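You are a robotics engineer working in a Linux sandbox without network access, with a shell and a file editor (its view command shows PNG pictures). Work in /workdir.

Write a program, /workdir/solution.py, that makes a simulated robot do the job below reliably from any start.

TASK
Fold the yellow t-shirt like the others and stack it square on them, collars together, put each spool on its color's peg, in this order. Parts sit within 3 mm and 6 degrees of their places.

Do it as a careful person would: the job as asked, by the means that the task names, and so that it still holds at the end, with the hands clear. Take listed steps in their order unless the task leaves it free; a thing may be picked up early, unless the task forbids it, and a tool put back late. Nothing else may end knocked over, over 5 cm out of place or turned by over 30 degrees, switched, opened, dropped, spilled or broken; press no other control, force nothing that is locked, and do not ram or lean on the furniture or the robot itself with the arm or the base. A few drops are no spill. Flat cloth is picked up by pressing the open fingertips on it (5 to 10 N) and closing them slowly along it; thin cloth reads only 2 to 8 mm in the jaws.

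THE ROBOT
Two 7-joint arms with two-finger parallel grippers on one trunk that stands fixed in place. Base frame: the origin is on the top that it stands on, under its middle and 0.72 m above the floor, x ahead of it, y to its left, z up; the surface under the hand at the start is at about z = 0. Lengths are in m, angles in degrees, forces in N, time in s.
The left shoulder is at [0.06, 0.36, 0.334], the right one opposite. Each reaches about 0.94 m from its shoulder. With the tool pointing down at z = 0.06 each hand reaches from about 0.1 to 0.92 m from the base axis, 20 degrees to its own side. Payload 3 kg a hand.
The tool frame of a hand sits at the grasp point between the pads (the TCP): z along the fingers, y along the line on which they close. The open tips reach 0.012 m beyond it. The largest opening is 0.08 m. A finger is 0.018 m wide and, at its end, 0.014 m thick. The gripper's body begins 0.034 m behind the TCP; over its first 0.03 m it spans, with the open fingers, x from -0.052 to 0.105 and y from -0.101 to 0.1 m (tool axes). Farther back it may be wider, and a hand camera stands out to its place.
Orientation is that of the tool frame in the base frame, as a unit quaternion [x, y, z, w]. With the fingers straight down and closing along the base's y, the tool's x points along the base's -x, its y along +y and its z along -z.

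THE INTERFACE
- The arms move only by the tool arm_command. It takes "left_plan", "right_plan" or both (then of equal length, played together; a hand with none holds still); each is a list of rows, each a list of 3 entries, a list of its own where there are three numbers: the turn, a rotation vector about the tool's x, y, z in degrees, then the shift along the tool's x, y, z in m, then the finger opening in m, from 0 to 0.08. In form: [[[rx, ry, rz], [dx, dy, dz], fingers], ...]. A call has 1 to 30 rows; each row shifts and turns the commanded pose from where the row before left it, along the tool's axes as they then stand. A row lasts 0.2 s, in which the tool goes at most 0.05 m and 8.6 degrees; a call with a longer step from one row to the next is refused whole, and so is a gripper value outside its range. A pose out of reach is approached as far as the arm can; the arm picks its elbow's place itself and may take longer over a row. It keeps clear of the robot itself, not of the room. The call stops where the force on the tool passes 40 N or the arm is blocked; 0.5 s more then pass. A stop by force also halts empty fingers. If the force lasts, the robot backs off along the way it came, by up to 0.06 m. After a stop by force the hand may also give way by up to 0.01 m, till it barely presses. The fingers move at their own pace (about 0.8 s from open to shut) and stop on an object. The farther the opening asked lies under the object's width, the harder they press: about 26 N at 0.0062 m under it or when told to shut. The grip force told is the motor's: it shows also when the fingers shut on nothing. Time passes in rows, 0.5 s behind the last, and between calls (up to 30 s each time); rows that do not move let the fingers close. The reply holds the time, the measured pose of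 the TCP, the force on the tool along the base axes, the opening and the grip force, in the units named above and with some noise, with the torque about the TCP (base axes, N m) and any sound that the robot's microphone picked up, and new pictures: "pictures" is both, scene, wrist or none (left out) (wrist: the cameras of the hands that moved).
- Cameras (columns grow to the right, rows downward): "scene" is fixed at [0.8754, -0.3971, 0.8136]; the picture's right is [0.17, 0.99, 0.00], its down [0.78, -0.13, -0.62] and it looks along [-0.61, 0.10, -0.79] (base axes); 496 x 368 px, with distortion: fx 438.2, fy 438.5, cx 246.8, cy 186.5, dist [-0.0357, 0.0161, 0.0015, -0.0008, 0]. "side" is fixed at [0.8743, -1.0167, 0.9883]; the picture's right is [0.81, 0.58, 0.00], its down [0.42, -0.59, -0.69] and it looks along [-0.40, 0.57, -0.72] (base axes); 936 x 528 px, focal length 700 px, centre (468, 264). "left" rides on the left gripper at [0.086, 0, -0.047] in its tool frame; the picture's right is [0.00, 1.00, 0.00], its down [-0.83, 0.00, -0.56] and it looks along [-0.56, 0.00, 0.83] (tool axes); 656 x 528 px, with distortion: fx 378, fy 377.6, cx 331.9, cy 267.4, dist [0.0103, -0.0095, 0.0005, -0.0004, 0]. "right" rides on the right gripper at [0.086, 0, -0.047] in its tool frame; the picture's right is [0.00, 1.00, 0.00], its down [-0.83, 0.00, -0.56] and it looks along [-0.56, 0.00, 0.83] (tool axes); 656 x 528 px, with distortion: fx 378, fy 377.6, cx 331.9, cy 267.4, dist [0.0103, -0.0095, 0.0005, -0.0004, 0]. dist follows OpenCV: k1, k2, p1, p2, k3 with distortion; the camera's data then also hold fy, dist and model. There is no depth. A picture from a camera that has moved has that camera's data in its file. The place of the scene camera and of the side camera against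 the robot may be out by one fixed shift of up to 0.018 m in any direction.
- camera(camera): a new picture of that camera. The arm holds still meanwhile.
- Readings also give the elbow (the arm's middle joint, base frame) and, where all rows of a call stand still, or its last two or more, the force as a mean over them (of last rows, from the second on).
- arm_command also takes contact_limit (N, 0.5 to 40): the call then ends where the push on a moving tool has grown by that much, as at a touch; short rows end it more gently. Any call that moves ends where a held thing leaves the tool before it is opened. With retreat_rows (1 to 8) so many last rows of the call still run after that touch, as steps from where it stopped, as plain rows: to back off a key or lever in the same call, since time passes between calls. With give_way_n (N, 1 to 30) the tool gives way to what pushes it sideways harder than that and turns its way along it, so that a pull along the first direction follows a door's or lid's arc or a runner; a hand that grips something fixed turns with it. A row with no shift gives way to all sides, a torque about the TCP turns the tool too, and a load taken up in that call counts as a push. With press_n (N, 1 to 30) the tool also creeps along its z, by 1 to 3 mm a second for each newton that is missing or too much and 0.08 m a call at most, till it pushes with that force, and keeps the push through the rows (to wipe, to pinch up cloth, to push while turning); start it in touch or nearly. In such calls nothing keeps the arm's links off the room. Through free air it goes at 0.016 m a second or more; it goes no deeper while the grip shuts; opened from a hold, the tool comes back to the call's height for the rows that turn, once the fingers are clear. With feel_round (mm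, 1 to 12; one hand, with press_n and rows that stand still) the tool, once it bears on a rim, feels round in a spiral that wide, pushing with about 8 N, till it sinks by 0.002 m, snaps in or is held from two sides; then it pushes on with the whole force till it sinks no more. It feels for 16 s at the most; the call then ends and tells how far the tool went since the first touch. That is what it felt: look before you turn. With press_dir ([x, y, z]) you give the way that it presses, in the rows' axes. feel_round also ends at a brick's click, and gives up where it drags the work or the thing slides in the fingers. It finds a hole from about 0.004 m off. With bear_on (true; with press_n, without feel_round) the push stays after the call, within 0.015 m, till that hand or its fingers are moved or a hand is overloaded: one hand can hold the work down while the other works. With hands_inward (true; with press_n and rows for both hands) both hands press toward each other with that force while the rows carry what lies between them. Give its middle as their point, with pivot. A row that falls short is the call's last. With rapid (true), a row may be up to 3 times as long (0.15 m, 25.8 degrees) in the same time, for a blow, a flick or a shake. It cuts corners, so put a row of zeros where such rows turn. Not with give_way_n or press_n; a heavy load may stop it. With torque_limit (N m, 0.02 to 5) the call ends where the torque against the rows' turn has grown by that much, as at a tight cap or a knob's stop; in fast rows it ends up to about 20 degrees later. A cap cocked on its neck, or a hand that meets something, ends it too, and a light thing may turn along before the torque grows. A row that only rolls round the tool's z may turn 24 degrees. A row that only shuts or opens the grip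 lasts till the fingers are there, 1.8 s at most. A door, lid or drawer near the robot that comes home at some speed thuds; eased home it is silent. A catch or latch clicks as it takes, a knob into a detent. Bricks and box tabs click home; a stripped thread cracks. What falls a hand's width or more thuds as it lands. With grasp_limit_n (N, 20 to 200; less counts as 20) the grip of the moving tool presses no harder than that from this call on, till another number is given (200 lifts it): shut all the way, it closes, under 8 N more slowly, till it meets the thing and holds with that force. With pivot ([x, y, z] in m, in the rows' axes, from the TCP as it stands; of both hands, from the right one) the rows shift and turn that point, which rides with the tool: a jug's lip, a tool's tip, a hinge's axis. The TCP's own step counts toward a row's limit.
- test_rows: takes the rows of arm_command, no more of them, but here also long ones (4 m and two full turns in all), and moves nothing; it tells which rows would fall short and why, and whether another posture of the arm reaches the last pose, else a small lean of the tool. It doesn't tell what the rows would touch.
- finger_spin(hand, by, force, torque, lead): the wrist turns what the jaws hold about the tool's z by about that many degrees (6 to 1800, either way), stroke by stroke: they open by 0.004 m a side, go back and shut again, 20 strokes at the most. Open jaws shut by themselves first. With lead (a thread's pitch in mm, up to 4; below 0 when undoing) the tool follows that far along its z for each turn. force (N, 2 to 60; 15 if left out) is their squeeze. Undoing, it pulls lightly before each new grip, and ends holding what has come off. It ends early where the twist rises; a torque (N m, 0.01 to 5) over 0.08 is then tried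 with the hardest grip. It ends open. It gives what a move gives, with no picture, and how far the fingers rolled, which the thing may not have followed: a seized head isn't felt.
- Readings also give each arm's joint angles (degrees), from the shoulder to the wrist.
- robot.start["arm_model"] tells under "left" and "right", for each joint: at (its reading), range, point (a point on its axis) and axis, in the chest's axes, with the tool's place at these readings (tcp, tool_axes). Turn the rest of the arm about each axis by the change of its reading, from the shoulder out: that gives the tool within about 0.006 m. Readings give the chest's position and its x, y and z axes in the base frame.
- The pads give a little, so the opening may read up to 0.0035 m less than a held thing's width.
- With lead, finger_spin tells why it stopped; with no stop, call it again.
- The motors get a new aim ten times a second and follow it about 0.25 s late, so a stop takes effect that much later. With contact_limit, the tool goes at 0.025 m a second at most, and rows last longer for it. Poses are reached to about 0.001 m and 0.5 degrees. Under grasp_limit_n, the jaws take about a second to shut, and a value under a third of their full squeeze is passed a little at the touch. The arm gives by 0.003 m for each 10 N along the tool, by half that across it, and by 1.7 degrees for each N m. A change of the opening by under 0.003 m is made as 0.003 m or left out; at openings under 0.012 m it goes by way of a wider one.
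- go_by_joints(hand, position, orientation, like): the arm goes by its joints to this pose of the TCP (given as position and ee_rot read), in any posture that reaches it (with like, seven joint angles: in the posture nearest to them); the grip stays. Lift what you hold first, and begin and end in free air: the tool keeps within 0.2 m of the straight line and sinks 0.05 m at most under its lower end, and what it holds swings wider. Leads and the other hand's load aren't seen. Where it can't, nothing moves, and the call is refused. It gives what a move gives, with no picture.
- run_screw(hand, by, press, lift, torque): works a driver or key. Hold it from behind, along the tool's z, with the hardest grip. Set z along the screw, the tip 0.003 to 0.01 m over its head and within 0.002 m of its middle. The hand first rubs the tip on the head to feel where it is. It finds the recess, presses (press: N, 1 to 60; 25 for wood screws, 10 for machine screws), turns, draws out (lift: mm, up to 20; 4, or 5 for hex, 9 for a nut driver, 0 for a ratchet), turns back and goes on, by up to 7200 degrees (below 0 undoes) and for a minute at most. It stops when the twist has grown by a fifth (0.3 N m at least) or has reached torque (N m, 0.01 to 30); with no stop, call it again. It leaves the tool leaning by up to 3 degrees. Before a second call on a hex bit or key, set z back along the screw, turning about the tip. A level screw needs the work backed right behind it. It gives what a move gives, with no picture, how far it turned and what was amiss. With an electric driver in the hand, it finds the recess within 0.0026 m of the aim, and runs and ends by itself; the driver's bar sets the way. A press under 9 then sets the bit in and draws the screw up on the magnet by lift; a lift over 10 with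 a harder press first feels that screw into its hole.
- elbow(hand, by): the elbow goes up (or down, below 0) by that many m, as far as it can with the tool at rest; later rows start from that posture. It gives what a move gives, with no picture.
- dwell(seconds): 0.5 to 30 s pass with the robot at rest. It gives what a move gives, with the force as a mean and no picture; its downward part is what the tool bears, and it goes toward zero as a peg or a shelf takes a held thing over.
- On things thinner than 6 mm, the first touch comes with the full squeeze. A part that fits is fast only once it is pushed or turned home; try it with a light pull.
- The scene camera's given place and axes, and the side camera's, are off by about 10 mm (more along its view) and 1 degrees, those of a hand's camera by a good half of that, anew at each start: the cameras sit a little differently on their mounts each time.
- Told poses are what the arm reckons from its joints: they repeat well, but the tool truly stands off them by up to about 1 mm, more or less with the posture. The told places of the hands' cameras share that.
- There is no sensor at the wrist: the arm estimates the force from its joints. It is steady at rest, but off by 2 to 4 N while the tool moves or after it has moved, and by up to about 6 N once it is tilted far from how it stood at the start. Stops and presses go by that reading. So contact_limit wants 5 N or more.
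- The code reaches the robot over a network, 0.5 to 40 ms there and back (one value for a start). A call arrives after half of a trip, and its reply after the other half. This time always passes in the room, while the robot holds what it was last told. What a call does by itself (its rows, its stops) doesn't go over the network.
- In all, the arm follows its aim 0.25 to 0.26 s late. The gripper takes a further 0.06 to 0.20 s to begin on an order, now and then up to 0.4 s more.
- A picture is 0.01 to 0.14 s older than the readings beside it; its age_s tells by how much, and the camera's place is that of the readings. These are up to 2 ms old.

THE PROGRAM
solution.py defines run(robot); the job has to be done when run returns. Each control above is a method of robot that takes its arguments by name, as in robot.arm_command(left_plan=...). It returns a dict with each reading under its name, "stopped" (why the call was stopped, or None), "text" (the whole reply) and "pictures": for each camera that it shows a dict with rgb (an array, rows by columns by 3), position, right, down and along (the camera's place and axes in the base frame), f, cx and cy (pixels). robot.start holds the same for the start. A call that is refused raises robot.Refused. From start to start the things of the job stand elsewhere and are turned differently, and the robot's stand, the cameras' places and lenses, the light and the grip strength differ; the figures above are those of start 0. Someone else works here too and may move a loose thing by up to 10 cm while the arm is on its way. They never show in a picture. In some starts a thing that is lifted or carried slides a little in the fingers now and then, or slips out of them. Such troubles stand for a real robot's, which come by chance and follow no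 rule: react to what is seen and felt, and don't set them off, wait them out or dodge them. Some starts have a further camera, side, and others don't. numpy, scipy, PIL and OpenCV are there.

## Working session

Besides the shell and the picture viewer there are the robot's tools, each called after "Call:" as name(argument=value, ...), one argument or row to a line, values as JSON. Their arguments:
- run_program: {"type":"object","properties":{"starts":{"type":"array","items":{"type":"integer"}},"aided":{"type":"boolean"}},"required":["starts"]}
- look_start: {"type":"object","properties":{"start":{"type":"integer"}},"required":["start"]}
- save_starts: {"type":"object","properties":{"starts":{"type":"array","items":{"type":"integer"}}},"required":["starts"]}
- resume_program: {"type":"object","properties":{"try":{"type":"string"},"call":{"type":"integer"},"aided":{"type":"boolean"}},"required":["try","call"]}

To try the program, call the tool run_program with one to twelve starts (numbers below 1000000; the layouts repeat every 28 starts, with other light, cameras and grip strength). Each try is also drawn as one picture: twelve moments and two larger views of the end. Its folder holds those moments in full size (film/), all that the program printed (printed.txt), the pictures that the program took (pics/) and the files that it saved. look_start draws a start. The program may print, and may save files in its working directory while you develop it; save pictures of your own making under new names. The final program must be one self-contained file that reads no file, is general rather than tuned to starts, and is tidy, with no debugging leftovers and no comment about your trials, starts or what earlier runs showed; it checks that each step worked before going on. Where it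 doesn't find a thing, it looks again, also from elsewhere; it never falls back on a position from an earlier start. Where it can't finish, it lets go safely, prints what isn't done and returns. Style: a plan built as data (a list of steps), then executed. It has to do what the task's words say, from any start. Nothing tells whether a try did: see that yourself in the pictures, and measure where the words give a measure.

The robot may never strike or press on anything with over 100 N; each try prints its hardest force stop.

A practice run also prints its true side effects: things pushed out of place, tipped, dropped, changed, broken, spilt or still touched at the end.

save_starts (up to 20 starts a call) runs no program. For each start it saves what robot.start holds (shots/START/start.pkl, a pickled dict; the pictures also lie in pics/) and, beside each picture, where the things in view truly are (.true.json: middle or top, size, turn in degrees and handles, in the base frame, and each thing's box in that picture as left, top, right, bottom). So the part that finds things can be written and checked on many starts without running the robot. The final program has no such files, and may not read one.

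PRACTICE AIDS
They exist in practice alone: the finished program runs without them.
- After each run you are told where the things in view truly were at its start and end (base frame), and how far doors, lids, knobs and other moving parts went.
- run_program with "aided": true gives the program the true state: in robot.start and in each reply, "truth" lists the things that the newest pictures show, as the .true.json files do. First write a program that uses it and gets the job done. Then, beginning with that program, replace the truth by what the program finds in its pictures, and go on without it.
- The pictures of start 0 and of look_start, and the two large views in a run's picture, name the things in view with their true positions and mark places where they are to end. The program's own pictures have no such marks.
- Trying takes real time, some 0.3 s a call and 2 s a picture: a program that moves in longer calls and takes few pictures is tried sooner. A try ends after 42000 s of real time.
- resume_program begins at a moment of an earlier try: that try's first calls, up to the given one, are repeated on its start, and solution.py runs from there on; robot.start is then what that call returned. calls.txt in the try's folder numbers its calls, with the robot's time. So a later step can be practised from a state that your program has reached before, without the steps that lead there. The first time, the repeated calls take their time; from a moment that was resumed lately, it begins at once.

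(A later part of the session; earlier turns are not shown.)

View /workdir/pics/a.png

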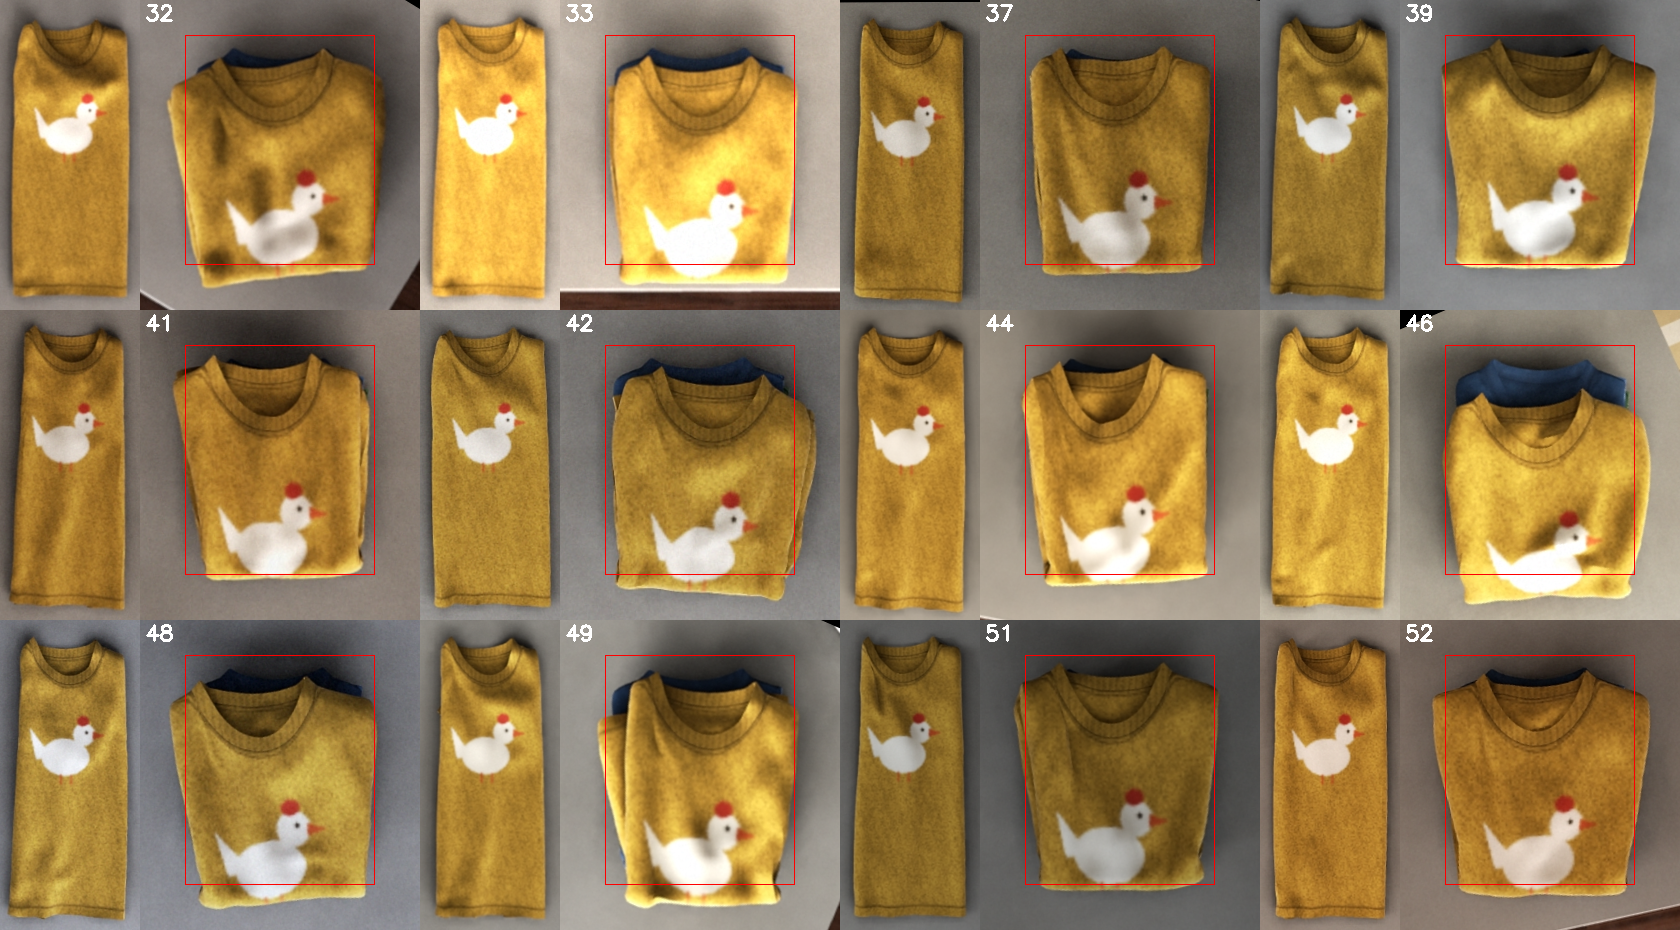

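```bash
cd /workdir; wc -l dev/p[1-8]_*.py; cat mk.sh
```

```text
   81 dev/p1_base.py
  146 dev/p2_camera.py
  113 dev/p3_rig.py
  122 dev/p4_cloth.py
  307 dev/p5_fold.py
  160 dev/p6_parts.py
  335 dev/p7_spools.py
   69 dev/p8_run.py
 1333 total
#!/bin/bash
# mk.sh extra... : parts + dev extras -> solution.py
cd /workdir/dev; cat p[1-8]_*.py "$@" > ../solution.py; python -m py_compile ../solution.py
```

```bash
cd /workdir; cat dev/p1_base.py dev/p2_camera.py dev/p3_rig.py
```

```text
"""Fold the yellow t-shirt onto the pile, then put each spool on the peg of its colour.

Lengths are in metres and angles in degrees, in the robot's base frame.
"""
import contextlib
import itertools
import math
from dataclasses import dataclass, field, replace
from typing import Callable

import cv2
import numpy as np
from scipy.ndimage import gaussian_filter1d
from scipy.optimize import least_squares, linear_sum_assignment
from scipy.spatial import KDTree
from scipy.spatial.transform import Rotation

HANDS = ("left", "right")
UP = np.array([0.0, 0.0, 1.0])
FULL_OPENING = 0.08
TIP = 0.012                                     # the fingertips' reach beyond the TCP
LENS_PLACE = np.array([0.086, 0.0, -0.047])     # the hand camera, in the tool frame
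LENS_AXIS = np.array([-0.56, 0.0, 0.83])
CLOTH_HEIGHT = 0.004                            # the upper face of cloth that lies on the table


class StepFailed(Exception):
    """A step could not be completed."""


class NotSeen(StepFailed):
    """A picture does not show what was looked for."""


class Blocked(StepFailed):
    """Another attempt would be of no use while things stand as they do."""


def down(yaw=0.0, pitch=0.0, roll=0.0):
    """Fingers down, leaning by pitch toward -x and by roll toward +y, then turned by yaw."""
    lean = Rotation.from_euler("yxz", [pitch, roll, yaw], degrees=True)
    return lean * Rotation.from_quat([0, 1, 0, 0])


def heading(angle):
    """The level unit vector at this angle from the x axis."""
    return np.array([math.cos(math.radians(angle)), math.sin(math.radians(angle)), 0.0])


def at_height(point, z):
    return np.array([point[0], point[1], z])


def distance(a, b):
    """The level distance between two points."""
    return math.hypot(a[0] - b[0], a[1] - b[1])


@dataclass
class Frame:
    """A level frame: s runs along its heading and t to the left of that."""
    origin: np.ndarray
    angle: float

    def point(self, s, t, z=0.0):
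        return at_height(self.origin, z) + s * heading(self.angle) + t * heading(self.angle + 90)

    def local(self, points):
        axes = np.array([heading(self.angle)[:2], heading(self.angle + 90)[:2]])
        return (np.asarray(points)[..., :2] - self.origin[:2]) @ axes.T


@dataclass
class Pose:
    """A hand's TCP, orientation and opening; None stands for 'as it is'."""
    position: np.ndarray = None
    rotation: Rotation = None
    opening: float = None

    def completed(self, other):
        return replace(other, **{name: value for name, value in vars(self).items() if value is not None})


# ---------------------------------------------------------------- pictures

class View:
    """One picture of a hand camera, with its geometry corrected for the camera's true mount."""

    def __init__(self, picture, hand, mount):
        self.picture, self.hand, self.rgb = picture, hand, picture["rgb"]
        told = Rotation.from_matrix(np.column_stack([picture[k] for k in ("right", "down", "along")]))
        self.position = np.asarray(picture["position"]) + told.apply(mount[:3])
        self.axes = (told * Rotation.from_rotvec(mount[3:])).as_matrix()
        self.matrix = np.array([[picture["f"], 0, picture["cx"]],
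                                [0, picture.get("fy", picture["f"]), picture["cy"]], [0, 0, 1.0]])
        self.dist = np.asarray(picture.get("dist", np.zeros(5)), float)

    def remounted(self, mount):
        return View(self.picture, self.hand, mount)

    def project(self, points):
        """The pixels of points; those behind the camera or far out of its view land outside the picture."""
        local = (np.asarray(points, float) - self.position) @ self.axes
        depth = np.maximum(local[..., 2], 1e-4)
        x, y = np.clip(local[..., 0] / depth, -1.3, 1.3), np.clip(local[..., 1] / depth, -1.3, 1.3)
        k1, k2, p1, p2, k3 = self.dist
        r2 = x * x + y * y
        radial = 1 + r2 * (k1 + r2 * (k2 + r2 * k3))
        u = x * radial + 2 * p1 * x * y + p2 * (r2 + 2 * x * x)
        v = y * radial + p1 * (r2 + 2 * y * y) + 2 * p2 * x * y
        return np.stack([u, v], -1) * np.diag(self.matrix)[:2] + self.matrix[:2, 2]

    def rays(self, pixels):
        flat = cv2.undistortPoints(np.asarray(pixels, float).reshape(-1, 1, 2), self.matrix, self.dist)[:, 0]
        return np.column_stack([flat, np.ones(len(flat))]) @ self.axes.T

    def ground(self, pixels, z):
        """Where the pixels' rays meet the level plane at height z."""
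        rays = self.rays(pixels)
        return self.position + rays * ((z - self.position[2]) / rays[:, 2:])

    def clear(self):
        """The pixels that the fingers do not hide."""
        mask = np.full(self.rgb.shape[:2], 255, np.uint8)
        for side in (-1, 1):
            inner = self.hand.opening / 2 - 0.002
            corners = [(x, side * (inner + y), z) for x in (-0.011, 0.011)
                       for y, z in ((0, 0.013), (0.018, 0.013), (0, -0.012), (0.008, -0.035), (0.04, -0.035))]
            pixels = self.project(self.hand.position + self.hand.rotation.apply(corners))
            cv2.fillConvexPoly(mask, cv2.convexHull(pixels.astype(np.int32)), 0)
        return cv2.erode(mask, np.ones((13, 13), np.uint8))

    def sample(self, points):
        """The colours at a grid of points, and which of the points are in sight."""
        pixels = self.project(points).astype(np.float32)
        return (cv2.remap(self.rgb, pixels, None, cv2.INTER_LINEAR),
                cv2.remap(self.clear(), pixels, None, cv2.INTER_LINEAR) == 255)


class Plan:
    """A view redrawn from above on the level plane at height z: rows run along x and columns along y."""

    def __init__(self, view, centre, size, z, cell=0.001):
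        self.cell, self.z = cell, z
        self.corner = np.asarray(centre[:2], float) - np.asarray(size) / 2
        rows, columns = np.mgrid[:round(size[0] / cell), :round(size[1] / cell)]
        self.rgb, self.seen = view.sample(self.points(np.stack([columns, rows], -1)))
        self.hsv = cv2.cvtColor(cv2.GaussianBlur(self.rgb, (0, 0), 0.8), cv2.COLOR_RGB2HSV)

    def points(self, cells):
        """The places of cells, each given as column and row."""
        xy = self.corner + np.asarray(cells, float)[..., ::-1] * self.cell
        return np.concatenate([xy, np.full(xy.shape[:-1] + (1,), self.z)], -1)

    def cells(self, points):
        return ((np.asarray(points)[..., :2] - self.corner) / self.cell)[..., ::-1]

    def index(self, point):
        """The row and column of a point."""
        return tuple(self.cells(point).round().astype(int)[::-1])


def disc(radius):
    return cv2.getStructuringElement(cv2.MORPH_ELLIPSE, (2 * radius + 1, 2 * radius + 1))


def contours_of(mask):
    found = cv2.findContours(mask.astype(np.uint8), cv2.RETR_EXTERNAL, cv2.CHAIN_APPROX_NONE)[0]
    return sorted(found, key=cv2.contourArea, reverse=True)


def filled(contour, shape):
    return cv2.drawContours(np.zeros(shape[:2], np.uint8), [contour], -1, 1, -1) > 0


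def is_yellow(hsv):
    return (hsv[..., 0] >= 14) & (hsv[..., 0] <= 33) & (hsv[..., 1] > 125) & (hsv[..., 2] > 55)


def weave(plan):
    """The fine texture of a plan, free of shading."""
    grey = cv2.cvtColor(plan.rgb, cv2.COLOR_RGB2GRAY).astype(np.float32)
    return cv2.GaussianBlur(grey, (0, 0), 1.0) / (cv2.GaussianBlur(grey, (0, 0), 6) + 1) - 1


def match_weave(first, second, centre, z, search):
    """Pairs of pixels, one in each view, that show the same spot of the yellow cloth."""
    plans = [Plan(view, centre, (0.5, 0.5), z) for view in (first, second)]
    half = 16
    usable = cv2.erode((plans[0].seen & plans[1].seen & is_yellow(plans[0].hsv)).astype(np.uint8),
                       np.ones((2 * half + 1,) * 2, np.uint8))
    a, b = map(weave, plans)
    margin, pairs = half + search, []
    for row, column in itertools.product(range(margin, 500 - margin, 20), repeat=2):
        if not usable[row, column]:
            continue
        score = cv2.matchTemplate(b[row - margin:row + margin + 1, column - margin:column + margin + 1],
                                  a[row - half:row + half + 1, column - half:column + half + 1],
                                  cv2.TM_CCOEFF_NORMED)
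        _, best, _, (j, i) = cv2.minMaxLoc(score)
        if best > 0.5 and 0 < i < 2 * search and 0 < j < 2 * search:
            peak = [(p - n) / (2 * (p + n - 2 * best) - 1e-9)
                    for p, n in ((score[i, j - 1], score[i, j + 1]), (score[i - 1, j], score[i + 1, j]))]
            pairs.append([(column, row), (column + j - search + peak[0], row + i - search + peak[1])])
    spots = plans[0].points(np.reshape(pairs, (-1, 2, 2)))
    return first.project(spots[:, 0]), second.project(spots[:, 1])


def fit_mount(views, centre, z):
    """The camera's shift and turn on its mount that make its views of flat cloth agree, and their misfit."""
    mount, misfit = np.zeros(6), math.inf
    for search in (32, 5):
        now = [view.remounted(mount) for view in views]
        matches = [(i, j, *match_weave(now[i], now[j], centre, z, search))
                   for i, j in itertools.combinations(range(len(views)), 2)]
        matches = [match for match in matches if len(match[2]) >= 8]
        if len(matches) < len(views):
            return mount, math.inf

        def gaps(guess):
            trial = [view.remounted(guess) for view in views]
            apart = [(trial[i].ground(p, z) - trial[j].ground(q, z))[:, :2].ravel() for i, j, p, q in matches]
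            return np.concatenate(apart + [guess * 0.02])

        fit = least_squares(gaps, mount, loss="soft_l1", f_scale=0.0005, x_scale=0.01)
        mount, misfit = fit.x, np.median(np.abs(fit.fun))
    return mount, misfit


# ---------------------------------------------------------------- motion

def tip_at(point, rotation, opening=None):
    """The pose that puts the fingertips on a point."""
    return Pose(point - rotation.apply([0, 0, TIP]), rotation, opening)


def raised(pose, height):
    return replace(pose, position=pose.position + height * UP)


def lifted(pose, z):
    """The pose raised to that height, and by 0.04 at least."""
    return raised(pose, max(z - pose.position[2], 0.04))


def aimed_at(point, away, rotation):
    """The pose from which the hand camera looks straight at a point from that far away."""
    return Pose(point - rotation.apply(LENS_PLACE + away * LENS_AXIS), rotation, FULL_OPENING)


def overlooking(point, height, yaw=0.0):
    """The pose that holds the hand camera that high over a point, with the fingers out of the way."""
    rotation = down(yaw, 25)
    return Pose(at_height(point, height) - rotation.apply(LENS_PLACE), rotation, FULL_OPENING)


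class Rig:
    """The two arms with their cameras. A path is a list of poses; the hands' paths are played in step."""

    ROWS_PER_CALL = 30

    def __init__(self, robot):
        self.robot, self.reply = robot, robot.start
        self.asked = dict.fromkeys(HANDS, FULL_OPENING)
        self.mounts = {hand: np.zeros(6) for hand in HANDS}

    def pose(self, hand):
        return Pose(np.array(self.reply[hand + "_position"]), Rotation.from_quat(self.reply[hand + "_ee_rot"]),
                    self.reply[hand + "_finger_gap"])

    def shifted(self, hand, shift, opening=None):
        return Pose(self.pose(hand).position + shift, opening=opening)

    def rows(self, paths, step, turn):
        """The rows of each hand, with at most that step and turn in a row."""
        now = {hand: replace(self.pose(hand), opening=self.asked[hand]) for hand in paths}
        plans = {hand: [] for hand in paths}
        for poses in itertools.zip_longest(*paths.values(), fillvalue=Pose()):
            goals = {hand: pose.completed(now[hand]) for hand, pose in zip(paths, poses)}
            shifts = {hand: goals[hand].position - now[hand].position for hand in paths}
            turns = {hand: (now[hand].rotation.inv() * goals[hand].rotation).as_rotvec(degrees=True) for hand in paths}
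            count = max(1, *(math.ceil(max(np.linalg.norm(shifts[hand]) / step, np.linalg.norm(turns[hand]) / turn))
                             for hand in paths))
            for hand, index in itertools.product(paths, range(count)):
                facing = now[hand].rotation * Rotation.from_rotvec(turns[hand] * index / count, degrees=True)
                opening = np.interp(index + 1, [0, count], [now[hand].opening, goals[hand].opening])
                plans[hand].append([(turns[hand] / count).tolist(), facing.inv().apply(shifts[hand] / count).tolist(),
                                    float(np.clip(opening, 0, FULL_OPENING))])
            now = goals
        return plans

    def attempt(self, paths, step=0.045, **options):
        """Follow the paths; returns why the arms ended early, or None."""
        plans = self.rows(paths, step, turn=8.0)
        for first in range(0, max(map(len, plans.values())), self.ROWS_PER_CALL):
            part = {hand: rows[first:first + self.ROWS_PER_CALL] for hand, rows in plans.items()}
            self.reply = self.robot.arm_command(**{hand + "_plan": rows for hand, rows in part.items()}, **options)
            self.asked.update({hand: rows[-1][2] for hand, rows in part.items()})
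            if self.reply["stopped"]:
                return self.reply["stopped"]
            if "out of reach" in self.reply["text"]:
                return "a pose is out of reach"
        return None

    def move(self, paths, step=0.045, **options):
        trouble = self.attempt(paths, step, **options)
        if trouble:
            raise StepFailed(trouble)

    def unwind(self, hand, pose):
        """Go to a pose by the joints if the arm can, in the posture nearest to the one that it began in."""
        with contextlib.suppress(self.robot.Refused):
            self.reply = self.robot.go_by_joints(hand=hand, position=pose.position.tolist(),
                                                 orientation=pose.rotation.as_quat().tolist(),
                                                 like=list(self.robot.start[hand + "_joint angles"]))

    def can_follow(self, paths):
        plans = self.rows(paths, step=0.3, turn=45.0)
        reply = self.robot.test_rows(**{hand + "_plan": rows for hand, rows in plans.items()})
        return "fall short" not in reply["text"]

    def look(self, hand):
        self.reply = self.robot.dwell(seconds=0.5)
        return View(self.robot.camera(camera=hand)["pictures"][hand], self.pose(hand), self.mounts[hand])

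    def search(self, hand, poses, find):
        """Look from one pose after another till find makes something of the view."""
        for pose in poses:
            self.attempt({hand: [pose]})
            try:
                return find(self.look(hand))
            except NotSeen as error:
                missing = error
        raise missing


def lookouts(point, height):
    """Poses to look at a point from: straight over it first, then from higher up and from round about."""
    shifts = [(0, 0, 0), (0.03, 0, 0.08), (0.04, 0.1, 0.08), (0.04, -0.1, 0.08), (0.12, 0, 0.05)]
    return [overlooking(point + shift, height + shift[2]) for shift in np.array(shifts)]
```

```bash
cd /workdir; cat dev/p4_cloth.py
```

```text
# ---------------------------------------------------------------- finding the shirts

class Outline:
    """The outline of the largest patch of a mask on a plan."""

    def __init__(self, plan, mask):
        patches = contours_of(cv2.morphologyEx((mask & plan.seen).astype(np.uint8), cv2.MORPH_OPEN, disc(2)))
        if not patches or cv2.contourArea(patches[0]) * plan.cell ** 2 < 0.004:
            raise NotSeen("no garment is in view")
        self.plan, self.mask = plan, filled(patches[0], mask.shape)
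        self.area = self.mask.sum() * plan.cell ** 2
        self.edge = plan.points(patches[0][:, 0])
        self.centre = plan.points(np.argwhere(self.mask).mean(axis=0)[::-1])
        in_sight = cv2.erode(plan.seen.astype(np.uint8), disc(3), borderValue=0)
        self.cut = (in_sight[patches[0][:, 0, 1], patches[0][:, 0, 0]] == 0).sum() > 25

    def whole(self):
        if self.cut:
            raise NotSeen("a garment is partly out of view")
        return self

    def mirror_frame(self, angles):
        """The frame on the outline's centre whose heading is its best axis of symmetry."""
        tree = KDTree(self.edge[:, :2])

        def lopsidedness(angle):
            frame = Frame(self.centre, angle)
            s, t = frame.local(self.edge[::3]).T
            return np.minimum(tree.query(frame.point(s[:, None], -t[:, None])[:, :2])[0], 0.01).mean()

        return Frame(self.centre, min(angles, key=lopsidedness))

    def bounds(self, frame):
        """The least and the greatest s and t."""
        local = frame.local(self.edge)
        return local.min(axis=0), local.max(axis=0)

    def across(self, frame, s):
        """The t of the right and of the left edge at s."""
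        local = frame.local(self.edge)
        t = local[np.abs(local[:, 0] - s) < 0.002, 1]
        if len(t) < 2:
            raise NotSeen("a garment is shorter than expected")
        return t.min(), t.max()


def yellow_outline(view, centre, z=CLOTH_HEIGHT, size=(0.7, 0.8)):
    plan = Plan(view, centre, size, z)
    return Outline(plan, is_yellow(plan.hsv))


@dataclass
class Shirt:
    """The shirt as it lay spread out; s runs from the collar to the hem."""
    frame: Frame
    length: float
    half_width: float
    sleeve_s: float
    sleeve_reach: float


def find_shirt(view, centre):
    outline = yellow_outline(view, centre).whole()
    frame = outline.mirror_frame(np.arange(-45, 45, 0.25))
    (collar, right), (hem, left) = outline.bounds(frame)
    frame = Frame(frame.point(collar, (left + right) / 2), frame.angle)
    local = frame.local(outline.edge)
    shirt = Shirt(frame, hem - collar, np.ptp(outline.across(frame, 0.85 * (hem - collar))) / 2,
                  local[local[:, 1].argmax(), 0], (left - right) / 2)
    if shirt.sleeve_s > shirt.length / 2 or shirt.sleeve_reach < 1.2 * shirt.half_width:
        raise NotSeen("no shirt lies spread out with its collar toward the robot")
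    return shirt


@dataclass
class Pile:
    """The top shirt of the pile; s runs from its middle away from the collar."""
    frame: Frame
    length: float
    width: float
    height: float


def pile_outline(view, centre, z):
    """The outline of the patch of one colour, other than yellow, that is shaped like a folded shirt."""
    plan = Plan(view, centre, (0.6, 0.6), z)
    coloured = plan.seen & (plan.hsv[..., 1] > 75) & (plan.hsv[..., 2] > 20) & ~is_yellow(plan.hsv)
    hue = plan.hsv[..., 0].astype(int)
    for band in np.argsort(-np.bincount(hue[coloured] // 10, minlength=18))[:4]:
        mask = coloured & (np.abs((hue - 10 * band + 85) % 180 - 90) < 16)
        patches = contours_of(cv2.morphologyEx(mask.astype(np.uint8), cv2.MORPH_OPEN, disc(2)))
        if patches:
            hull = cv2.convexHull(patches[0])
            narrow, long = sorted(np.array(cv2.minAreaRect(hull)[1]) * plan.cell)
            if 0.12 < narrow and long < 0.34 and cv2.contourArea(hull) * plan.cell ** 2 > 0.85 * narrow * long:
                outline = Outline(plan, filled(hull, mask.shape))
                if not outline.cut:
                    return outline
    raise NotSeen("no pile is in view")


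def level_of(first, second, centre):
    """The height at which two views of the cloth round a point agree best."""
    def agreement(z):
        a, b = (weave(Plan(view, centre, (0.14, 0.14), z)) for view in (first, second))
        return np.corrcoef(a.ravel(), b.ravel())[0, 1]

    return max(np.arange(0.01, 0.12, 0.002), key=agreement)


def find_pile(view, centre, height):
    outline = pile_outline(view, centre, height)
    frame = outline.mirror_frame(np.arange(-90, 90, 0.5))
    low, high = outline.bounds(frame)
    frame = Frame(frame.point(*(low + high) / 2), frame.angle)
    s, t = frame.local(outline.plan.points(np.argwhere(outline.mask)[:, ::-1])).T
    brightness = outline.plan.hsv[..., 2][outline.mask]
    if brightness[s < -0.05].mean() > brightness[s > 0.05].mean():     # the collar makes its end the darker one
        frame.angle += 180
    return Pile(frame, *(high - low), height)
```

```bash
cd /workdir; cat dev/p5_fold.py
```

```text
# ---------------------------------------------------------------- folding

REST = {"left": Pose(np.array([0.45, 0.38, 0.32]), down(0, 20), FULL_OPENING),
        "right": Pose(np.array([0.47, -0.50, 0.30]), down(0, 20), FULL_OPENING)}
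SIDES = {"left": 1, "right": -1}
PRESS = 7.0                 # N on the cloth while it is pinched up
LAYER = 0.0007              # the least that a layer of cloth adds to the opening
BITE = 0.028                # how much of an edge goes into the jaws
UNROLL = 0.017              # the first flap is made this much wider, as it unrolls when the shirt is turned over
LANDING_HEIGHT = 0.04       # a fold is let go this high, so that the hand's body stays over the spools
STRIP_SHIFT = 0.045         # the strip is made this far left of the shirt's middle, away from the spools
STRIP_LEAN = 30.0           # side by side on the strip, the hands lean apart by this much
NEAR_PITCH = {"left": 12.0, "right": 0.0}       # the left hand works at the collar, close to its own shoulder


@dataclass
class Job:
    """What is known of the scene."""
    rig: Rig
    middle: np.ndarray = None
    shirt: Shirt = None
    pile: Pile = None
    outline: Outline = None
    pegs: list = ()
    spools: dict = field(default_factory=dict)
    missed_grips: list = field(default_factory=list)

    def cloth(self):
        """The yellow shirt's outline on the table; it is looked at anew after each touch."""
        if self.outline is None:
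            self.rig.move({"right": [REST["right"]]})
            self.outline = self.rig.search("left", lookouts(self.middle, 0.53),
                                           lambda view: yellow_outline(view, self.middle).whole())
        return self.outline

    def half_strip(self, hand):
        """Half the folded strip's width at a hand's end; it is less at the shoulders, which spread again later."""
        return self.pile.width / 2 - (0.004 if hand == "left" else 0.0)


def rest_hands(job):
    """Take both hands up and aside, into easy postures."""
    rig = job.rig
    rig.attempt({hand: [Pose(at_height(rig.pose(hand).position, max(rig.pose(hand).position[2], 0.2)))] for hand in HANDS})
    for hand in reversed(HANDS):
        rig.unwind(hand, REST[hand])
        rig.move({hand: [REST[hand]]})


def lay_cloth_down(job):
    """After a failure: lower what the hands still hold, let it go and take them up."""
    rig, job.outline = job.rig, None
    holding = [hand for hand in HANDS if rig.asked[hand] < 0.012]
    if any(rig.pose(hand).opening > 0.001 for hand in holding):
        rig.attempt({hand: [Pose(at_height(rig.pose(hand).position, min(rig.pose(hand).position[2], 0.08)))] for hand in holding},
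                    contact_limit=10)
    rig.attempt({hand: [Pose(opening=max(rig.asked[hand], 0.04)), Pose(), Pose()] for hand in HANDS})
    rest_hands(job)


def locate_shirt(job):
    ahead = np.array([0.365, -0.08, 0.0])
    job.rig.move({"right": [REST["right"]]})
    job.middle = job.rig.search("left", lookouts(ahead, 0.53), lambda view: yellow_outline(view, ahead).centre)


def learn_mount(job, hand):
    """Work out how the hand's camera sits on its mount, from views of the spread shirt."""
    rig, spot = job.rig, job.middle + [0.035, 0, 0]
    rig.move({other: [REST[other]] for other in HANDS if other != hand})
    views = []
    for yaw, pitch, away in ((0, 25, 0.45), (35, 20, 0.27), (0, 0, 0.24), (-80, 15, 0.25)):
        rig.attempt({hand: [aimed_at(spot, away, down(yaw * SIDES[hand], pitch))]})
        views.append(rig.look(hand))
    mount, misfit = fit_mount(views, spot, CLOTH_HEIGHT)
    rig.move({hand: [REST[hand]]})
    if misfit > 0.0006:
        raise StepFailed("the views of the shirt do not agree")
    rig.mounts[hand] = mount


def measure_pile(job):
    rig, beside = job.rig, job.middle + [0.03, 0.38, 0]
    centre = rig.search("left", lookouts(beside, 0.45), lambda view: pile_outline(view, beside, 0.04).centre)
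    first = rig.look("left")
    job.pile = rig.search("left", lookouts(centre - [0, 0.04, 0], 0.38),
                          lambda view: find_pile(view, centre, level_of(first, view, centre)))


def measure_shirt(job):
    job.shirt = job.rig.search("left", lookouts(job.middle, 0.53), lambda view: find_shirt(view, job.middle))
    job.middle = job.shirt.frame.point(job.shirt.length / 2, 0)


def check_hold(rig, hands):
    empty = [hand for hand in hands if rig.pose(hand).opening < 0.001]
    if empty:
        raise StepFailed(f"the {empty[0]} hand has no cloth")


def gather(rig, holds, slide):
    """Press the open fingertips on the cloth at the holds and shut them, sliding by that much meanwhile."""
    rig.move({hand: [hold] for hand, hold in holds.items()})
    for _ in range(4):
        rig.move({hand: [Pose()] * 5 for hand in holds}, press_n=PRESS)
        if all(rig.reply[hand + "_ft_force"][2] > 0.7 * PRESS for hand in holds):
            break
    shares = np.linspace(0, 1, 6)[1:]
    rig.attempt({hand: [rig.shifted(hand, share * slide + 1e-5 * UP, hold.opening + share * (0.012 - hold.opening))
                        for share in shares] for hand, hold in holds.items()}, press_n=PRESS)
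    rig.move({hand: [rig.shifted(hand, 0.003 * UP), Pose(opening=0.0), Pose(), Pose()] for hand in holds})


def pinch(job, holds, layers, slide, aside):
    """Pinch the cloth up at the holds. A hand that gets too few layers tries again, moved aside by its shift."""
    rig, job.outline = job.rig, None
    rig.move({hand: [raised(hold, 0.07)] for hand, hold in holds.items()})
    gather(rig, holds, slide)
    for attempt in (1, 2):
        thin = {hand: replace(hold, position=hold.position + attempt * aside[hand])
                for hand, hold in holds.items() if rig.pose(hand).opening < layers * LAYER}
        if thin:
            rig.move({hand: [Pose(opening=hold.opening)] for hand, hold in thin.items()})
            rig.move({hand: [raised(hold, 0.01)] for hand, hold in thin.items()})
            gather(rig, thin, slide)
    check_hold(rig, holds)


def pinch_left_edge(job, edges, layers, roll=0):
    """Pinch the shirt's left edge at each hand's (s, t); returns the t at which each hand then holds it."""
    frame, opening, holds = job.shirt.frame, 0.042, {}
    for hand, (s, t) in edges.items():
        off_pile = np.abs(job.pile.frame.local(frame.point(s, t))) - [job.pile.length / 2, job.pile.width / 2]
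        outer_finger = t + min(opening - BITE, np.linalg.norm(np.maximum(off_pile, 0)) - 0.032)
        holds[hand] = tip_at(frame.point(s, outer_finger - opening / 2, 0.007),
                             down(frame.angle, NEAR_PITCH[hand], roll), opening)
    inward = -heading(frame.angle + 90)
    pinch(job, holds, layers, (opening - 0.012) / 2 * inward, dict.fromkeys(holds, 0.003 * inward))
    return {hand: frame.local(job.rig.pose(hand).position)[1] for hand in holds}


@dataclass
class Swing:
    """One hand's part in a fold: it holds the cloth at s, that far from the fold's line at t."""
    s: float
    line: float
    radius: float


def swing_paths(frame, swings, stages):
    return {hand: [tip_at(frame.point(swing.s, swing.line + out * swing.radius, max(up * swing.radius, LANDING_HEIGHT)),
                          down(frame.angle, pitch[hand == "right"], roll)) for out, up, pitch, roll in stages]
            for hand, swing in swings.items()}


# The stages of a swing: way left of the line and height (both in radii), the left and right hand's pitch, and roll.
RISE = [(0.55, 0.6, (10, 6), 0), (0, 0.95, (5, 12), 0)]
DRAG = [(0.52, 0.85, (26, 0), 0), (0, 0.95, (18, 0), -12)]
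FALL = [(-0.6, 0.6, (5, 12), 10), (-0.9, 0, (5, 12), 20)]


def land(job, swings):
    """Bring the held edge down to the right of the fold's line, let it go and draw the fingers on and up."""
    rig, frame = job.rig, job.shirt.frame
    rig.move(swing_paths(frame, swings, FALL), step=0.025)
    check_hold(rig, swings)
    onward = -0.035 * heading(frame.angle + 90)
    rig.move({hand: [Pose(opening=0.03), rig.shifted(hand, onward + 0.01 * UP),
                     replace(rig.shifted(hand, onward + 0.08 * UP), rotation=down(0, 8))] for hand in swings}, step=0.025)


def loose_edges(job):
    """Where the left edge still lies beyond the first fold's line: (s, t) by the hand that takes it."""
    shirt, outline = job.shirt, job.cloth()
    stations = {"left": shirt.sleeve_s + 0.022, "right": shirt.length - 0.023}
    edges = {hand: (s, outline.across(shirt.frame, s)[1]) for hand, s in stations.items()}
    return {hand: (s, t) for hand, (s, t) in edges.items() if t > job.half_strip(hand) + 0.03}


def fold_side_in(job):
    edges = loose_edges(job)
    if edges:
        held, lines = pinch_left_edge(job, edges, layers=2), {hand: job.half_strip(hand) - UNROLL for hand in HANDS}
        swings = {hand: Swing(s, lines[hand], max(held[hand] - lines[hand], 0.02)) for hand, (s, _) in edges.items()}
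        job.rig.move(swing_paths(job.shirt.frame, swings, RISE), step=0.025)
        check_hold(job.rig, swings)
        land(job, swings)
    if loose_edges(job):
        raise StepFailed("the left side is not folded in")


def right_edges(job, outlines):
    """The t of the right sleeve's tip (by the left hand's outline) and of the right side near the hem."""
    shirt = job.shirt
    sleeve = shirt.frame.local(outlines["left"].edge)
    return {"left": sleeve[sleeve[:, 0] < shirt.length / 2, 1].min(),
            "right": outlines["right"].across(shirt.frame, shirt.length - 0.04)[0]}


def turn_over(job):
    """Lift the folded left edge, draw the shirt to the left and lay it face up on its right side."""
    rig, shirt, frame, outline = job.rig, job.shirt, job.shirt.frame, job.cloth()
    stations = {"left": 0.07, "right": shirt.length - 0.033}
    reaches = {"left": shirt.sleeve_reach, "right": shirt.half_width}
    flaps = {hand: reach - job.half_strip(hand) - UNROLL for hand, reach in reaches.items()}
    before = right_edges(job, dict.fromkeys(HANDS, outline))
    edges = {hand: (s, outline.across(frame, s)[1]) for hand, s in stations.items()}
    held = pinch_left_edge(job, edges, layers=4, roll=-3)
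    swings = {hand: Swing(s, STRIP_SHIFT + job.pile.width / 2, held[hand] - before[hand] - flaps[hand])
              for hand, s in stations.items()}
    rig.move({hand: [rig.shifted(hand, 0.04 * UP)] + path for hand, path in swing_paths(frame, swings, DRAG).items()},
             step=0.03)
    check_hold(rig, HANDS)
    after = right_edges(job, {hand: yellow_outline(rig.look(hand), job.middle) for hand in HANDS})
    for hand, swing in swings.items():
        swing.line = after[hand] + flaps[hand]
    land(job, swings)


def is_strip(job):
    stations = np.linspace(0.12, 0.88, 12) * job.shirt.length
    return all(np.ptp(job.cloth().across(job.shirt.frame, s)) < job.pile.width + 0.05 for s in stations)


def fold_other_side_in(job):
    if not is_strip(job):
        turn_over(job)
    if not is_strip(job):
        raise StepFailed("the right side is not folded in")


def strip_frame(job):
    """The frame along the middle of the folded strip, from its collar end, and the strip's length."""
    outline, frame = job.cloth(), job.shirt.frame
    (collar, _), (hem, _) = outline.bounds(frame)
    near, far = (frame.point(s, np.mean(outline.across(frame, s))) for s in (collar + 0.05, hem - 0.04))
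    frame = Frame(near, math.degrees(math.atan2(far[1] - near[1], far[0] - near[0])))
    (collar, _), (hem, _) = outline.bounds(frame)
    return Frame(frame.point(collar, 0), frame.angle), hem - collar


def crosswise(frame, hand, out=STRIP_LEAN, back=0.0):
    """The jaws close along the frame's heading; the wrist leans outward, and the fingers back toward the collar."""
    return down(frame.angle - 90 * SIDES[hand], -out, -back * SIDES[hand])


def lift_strip(job):
    """Pinch the strip's middle and peel it off the table; returns each hand's t on it, and how far it hangs."""
    rig = job.rig
    frame, length = strip_frame(job)
    hang, leftward = length / 2 + 0.006, heading(frame.angle + 90)
    apart = max(np.ptp(job.cloth().across(frame, hang + 0.03)) / 2 - 0.045, 0.04)
    rig.move({hand: [tip_at(frame.point(hang, side * 0.2, 0.17), crosswise(frame, hand))] for hand, side in SIDES.items()})
    holds = {hand: tip_at(frame.point(hang, side * apart, 0.011), crosswise(frame, hand), 0.05) for hand, side in SIDES.items()}
    pinch(job, holds, 8, np.zeros(3), {hand: 0.008 * side * leftward for hand, side in SIDES.items()})
    rig.move({hand: [rig.shifted(hand, 0.03 * UP)] for hand in HANDS}, step=0.02)
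    check_hold(rig, HANDS)
    spread = {hand: frame.local(rig.pose(hand).position + rig.pose(hand).rotation.apply([0, 0, TIP]))[1] for hand in HANDS}
    rise = [(0.3, 0.5 * hang), (0.9, 0.9 * hang), (1.0, job.pile.height + hang + 0.015)]
    rig.move({hand: [tip_at(frame.point(hang - 0.1 * share, spread[hand], z), crosswise(frame, hand, back=20 * share))
                     for share, z in rise] for hand in HANDS}, step=0.03)
    return spread, hang


def laying_paths(job, spread, hang):
    """Paths within reach that touch the hanging ends down at the pile's collar end and lay the fold at its other end.

    Their last two poses are for the opened fingers: they stroke the pinched fold flat, and rise."""
    pile = job.pile
    near, far, top = -pile.length / 2, pile.length / 2 - 0.026, pile.height
    stages = [(near - 0.003, top + hang + 0.015, 0), (near + 0.002, top + hang - 0.025, 0), (-0.008, top + 0.55 * hang, 0.5),
              (far, top + 0.03, 1), (far, top + 0.025, 1), (far + 0.045, top + 0.021, 1), (far + 0.055, top + 0.105, 1)]
    right_leans = [(STRIP_LEAN, 0), (STRIP_LEAN, -20), (40, -15), (45, -30)]
    for back, right_lean in itertools.product((20, 35, 50, 0), right_leans):
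        paths = {hand: [tip_at(pile.frame.point(s, spread[hand], z), crosswise(pile.frame, hand, out, back + share * (last - back)))
                        for s, z, share in stages] for hand, (out, last) in zip(HANDS, ((STRIP_LEAN, 0), right_lean))}
        if job.rig.can_follow(paths):
            return paths
    raise StepFailed("the pile is out of reach")


def stack(job):
    """Lift the strip by its middle and lay it, folded in half, on the pile."""
    rig = job.rig
    if not is_strip(job):
        raise Blocked("the shirt no longer lies folded into a strip")
    paths = laying_paths(job, *lift_strip(job))
    rig.move({hand: path[:1] + [Pose()] * 3 for hand, path in paths.items()}, step=0.03)
    check_hold(rig, HANDS)
    if rig.attempt({hand: path[1:-2] for hand, path in paths.items()}, step=0.025):
        rig.attempt({hand: path[-4:-2] for hand, path in paths.items()}, step=0.025)
    rig.attempt({hand: [Pose(opening=0.03)] + path[-2:] for hand, path in paths.items()}, step=0.015)
    rig.attempt({hand: [tip_at(job.pile.frame.point(0.06, side * 0.16, 0.22), down(-45 * side, 0), 0.03)]
                 for hand, side in SIDES.items()})


def check_stack(job):
    pile = job.pile
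    rest_hands(job)
    outline = job.rig.search("left", lookouts(pile.frame.origin, 0.45),
                             lambda view: yellow_outline(view, pile.frame.origin, pile.height + 0.02, (0.5, 0.5)).whole())
    low, high = outline.bounds(pile.frame)
    half = np.array([pile.length, pile.width]) / 2
    if max(np.abs(low + half).max(), np.abs(high - half).max()) > 0.025:
        raise StepFailed("the folded shirt is not square on the pile")
```

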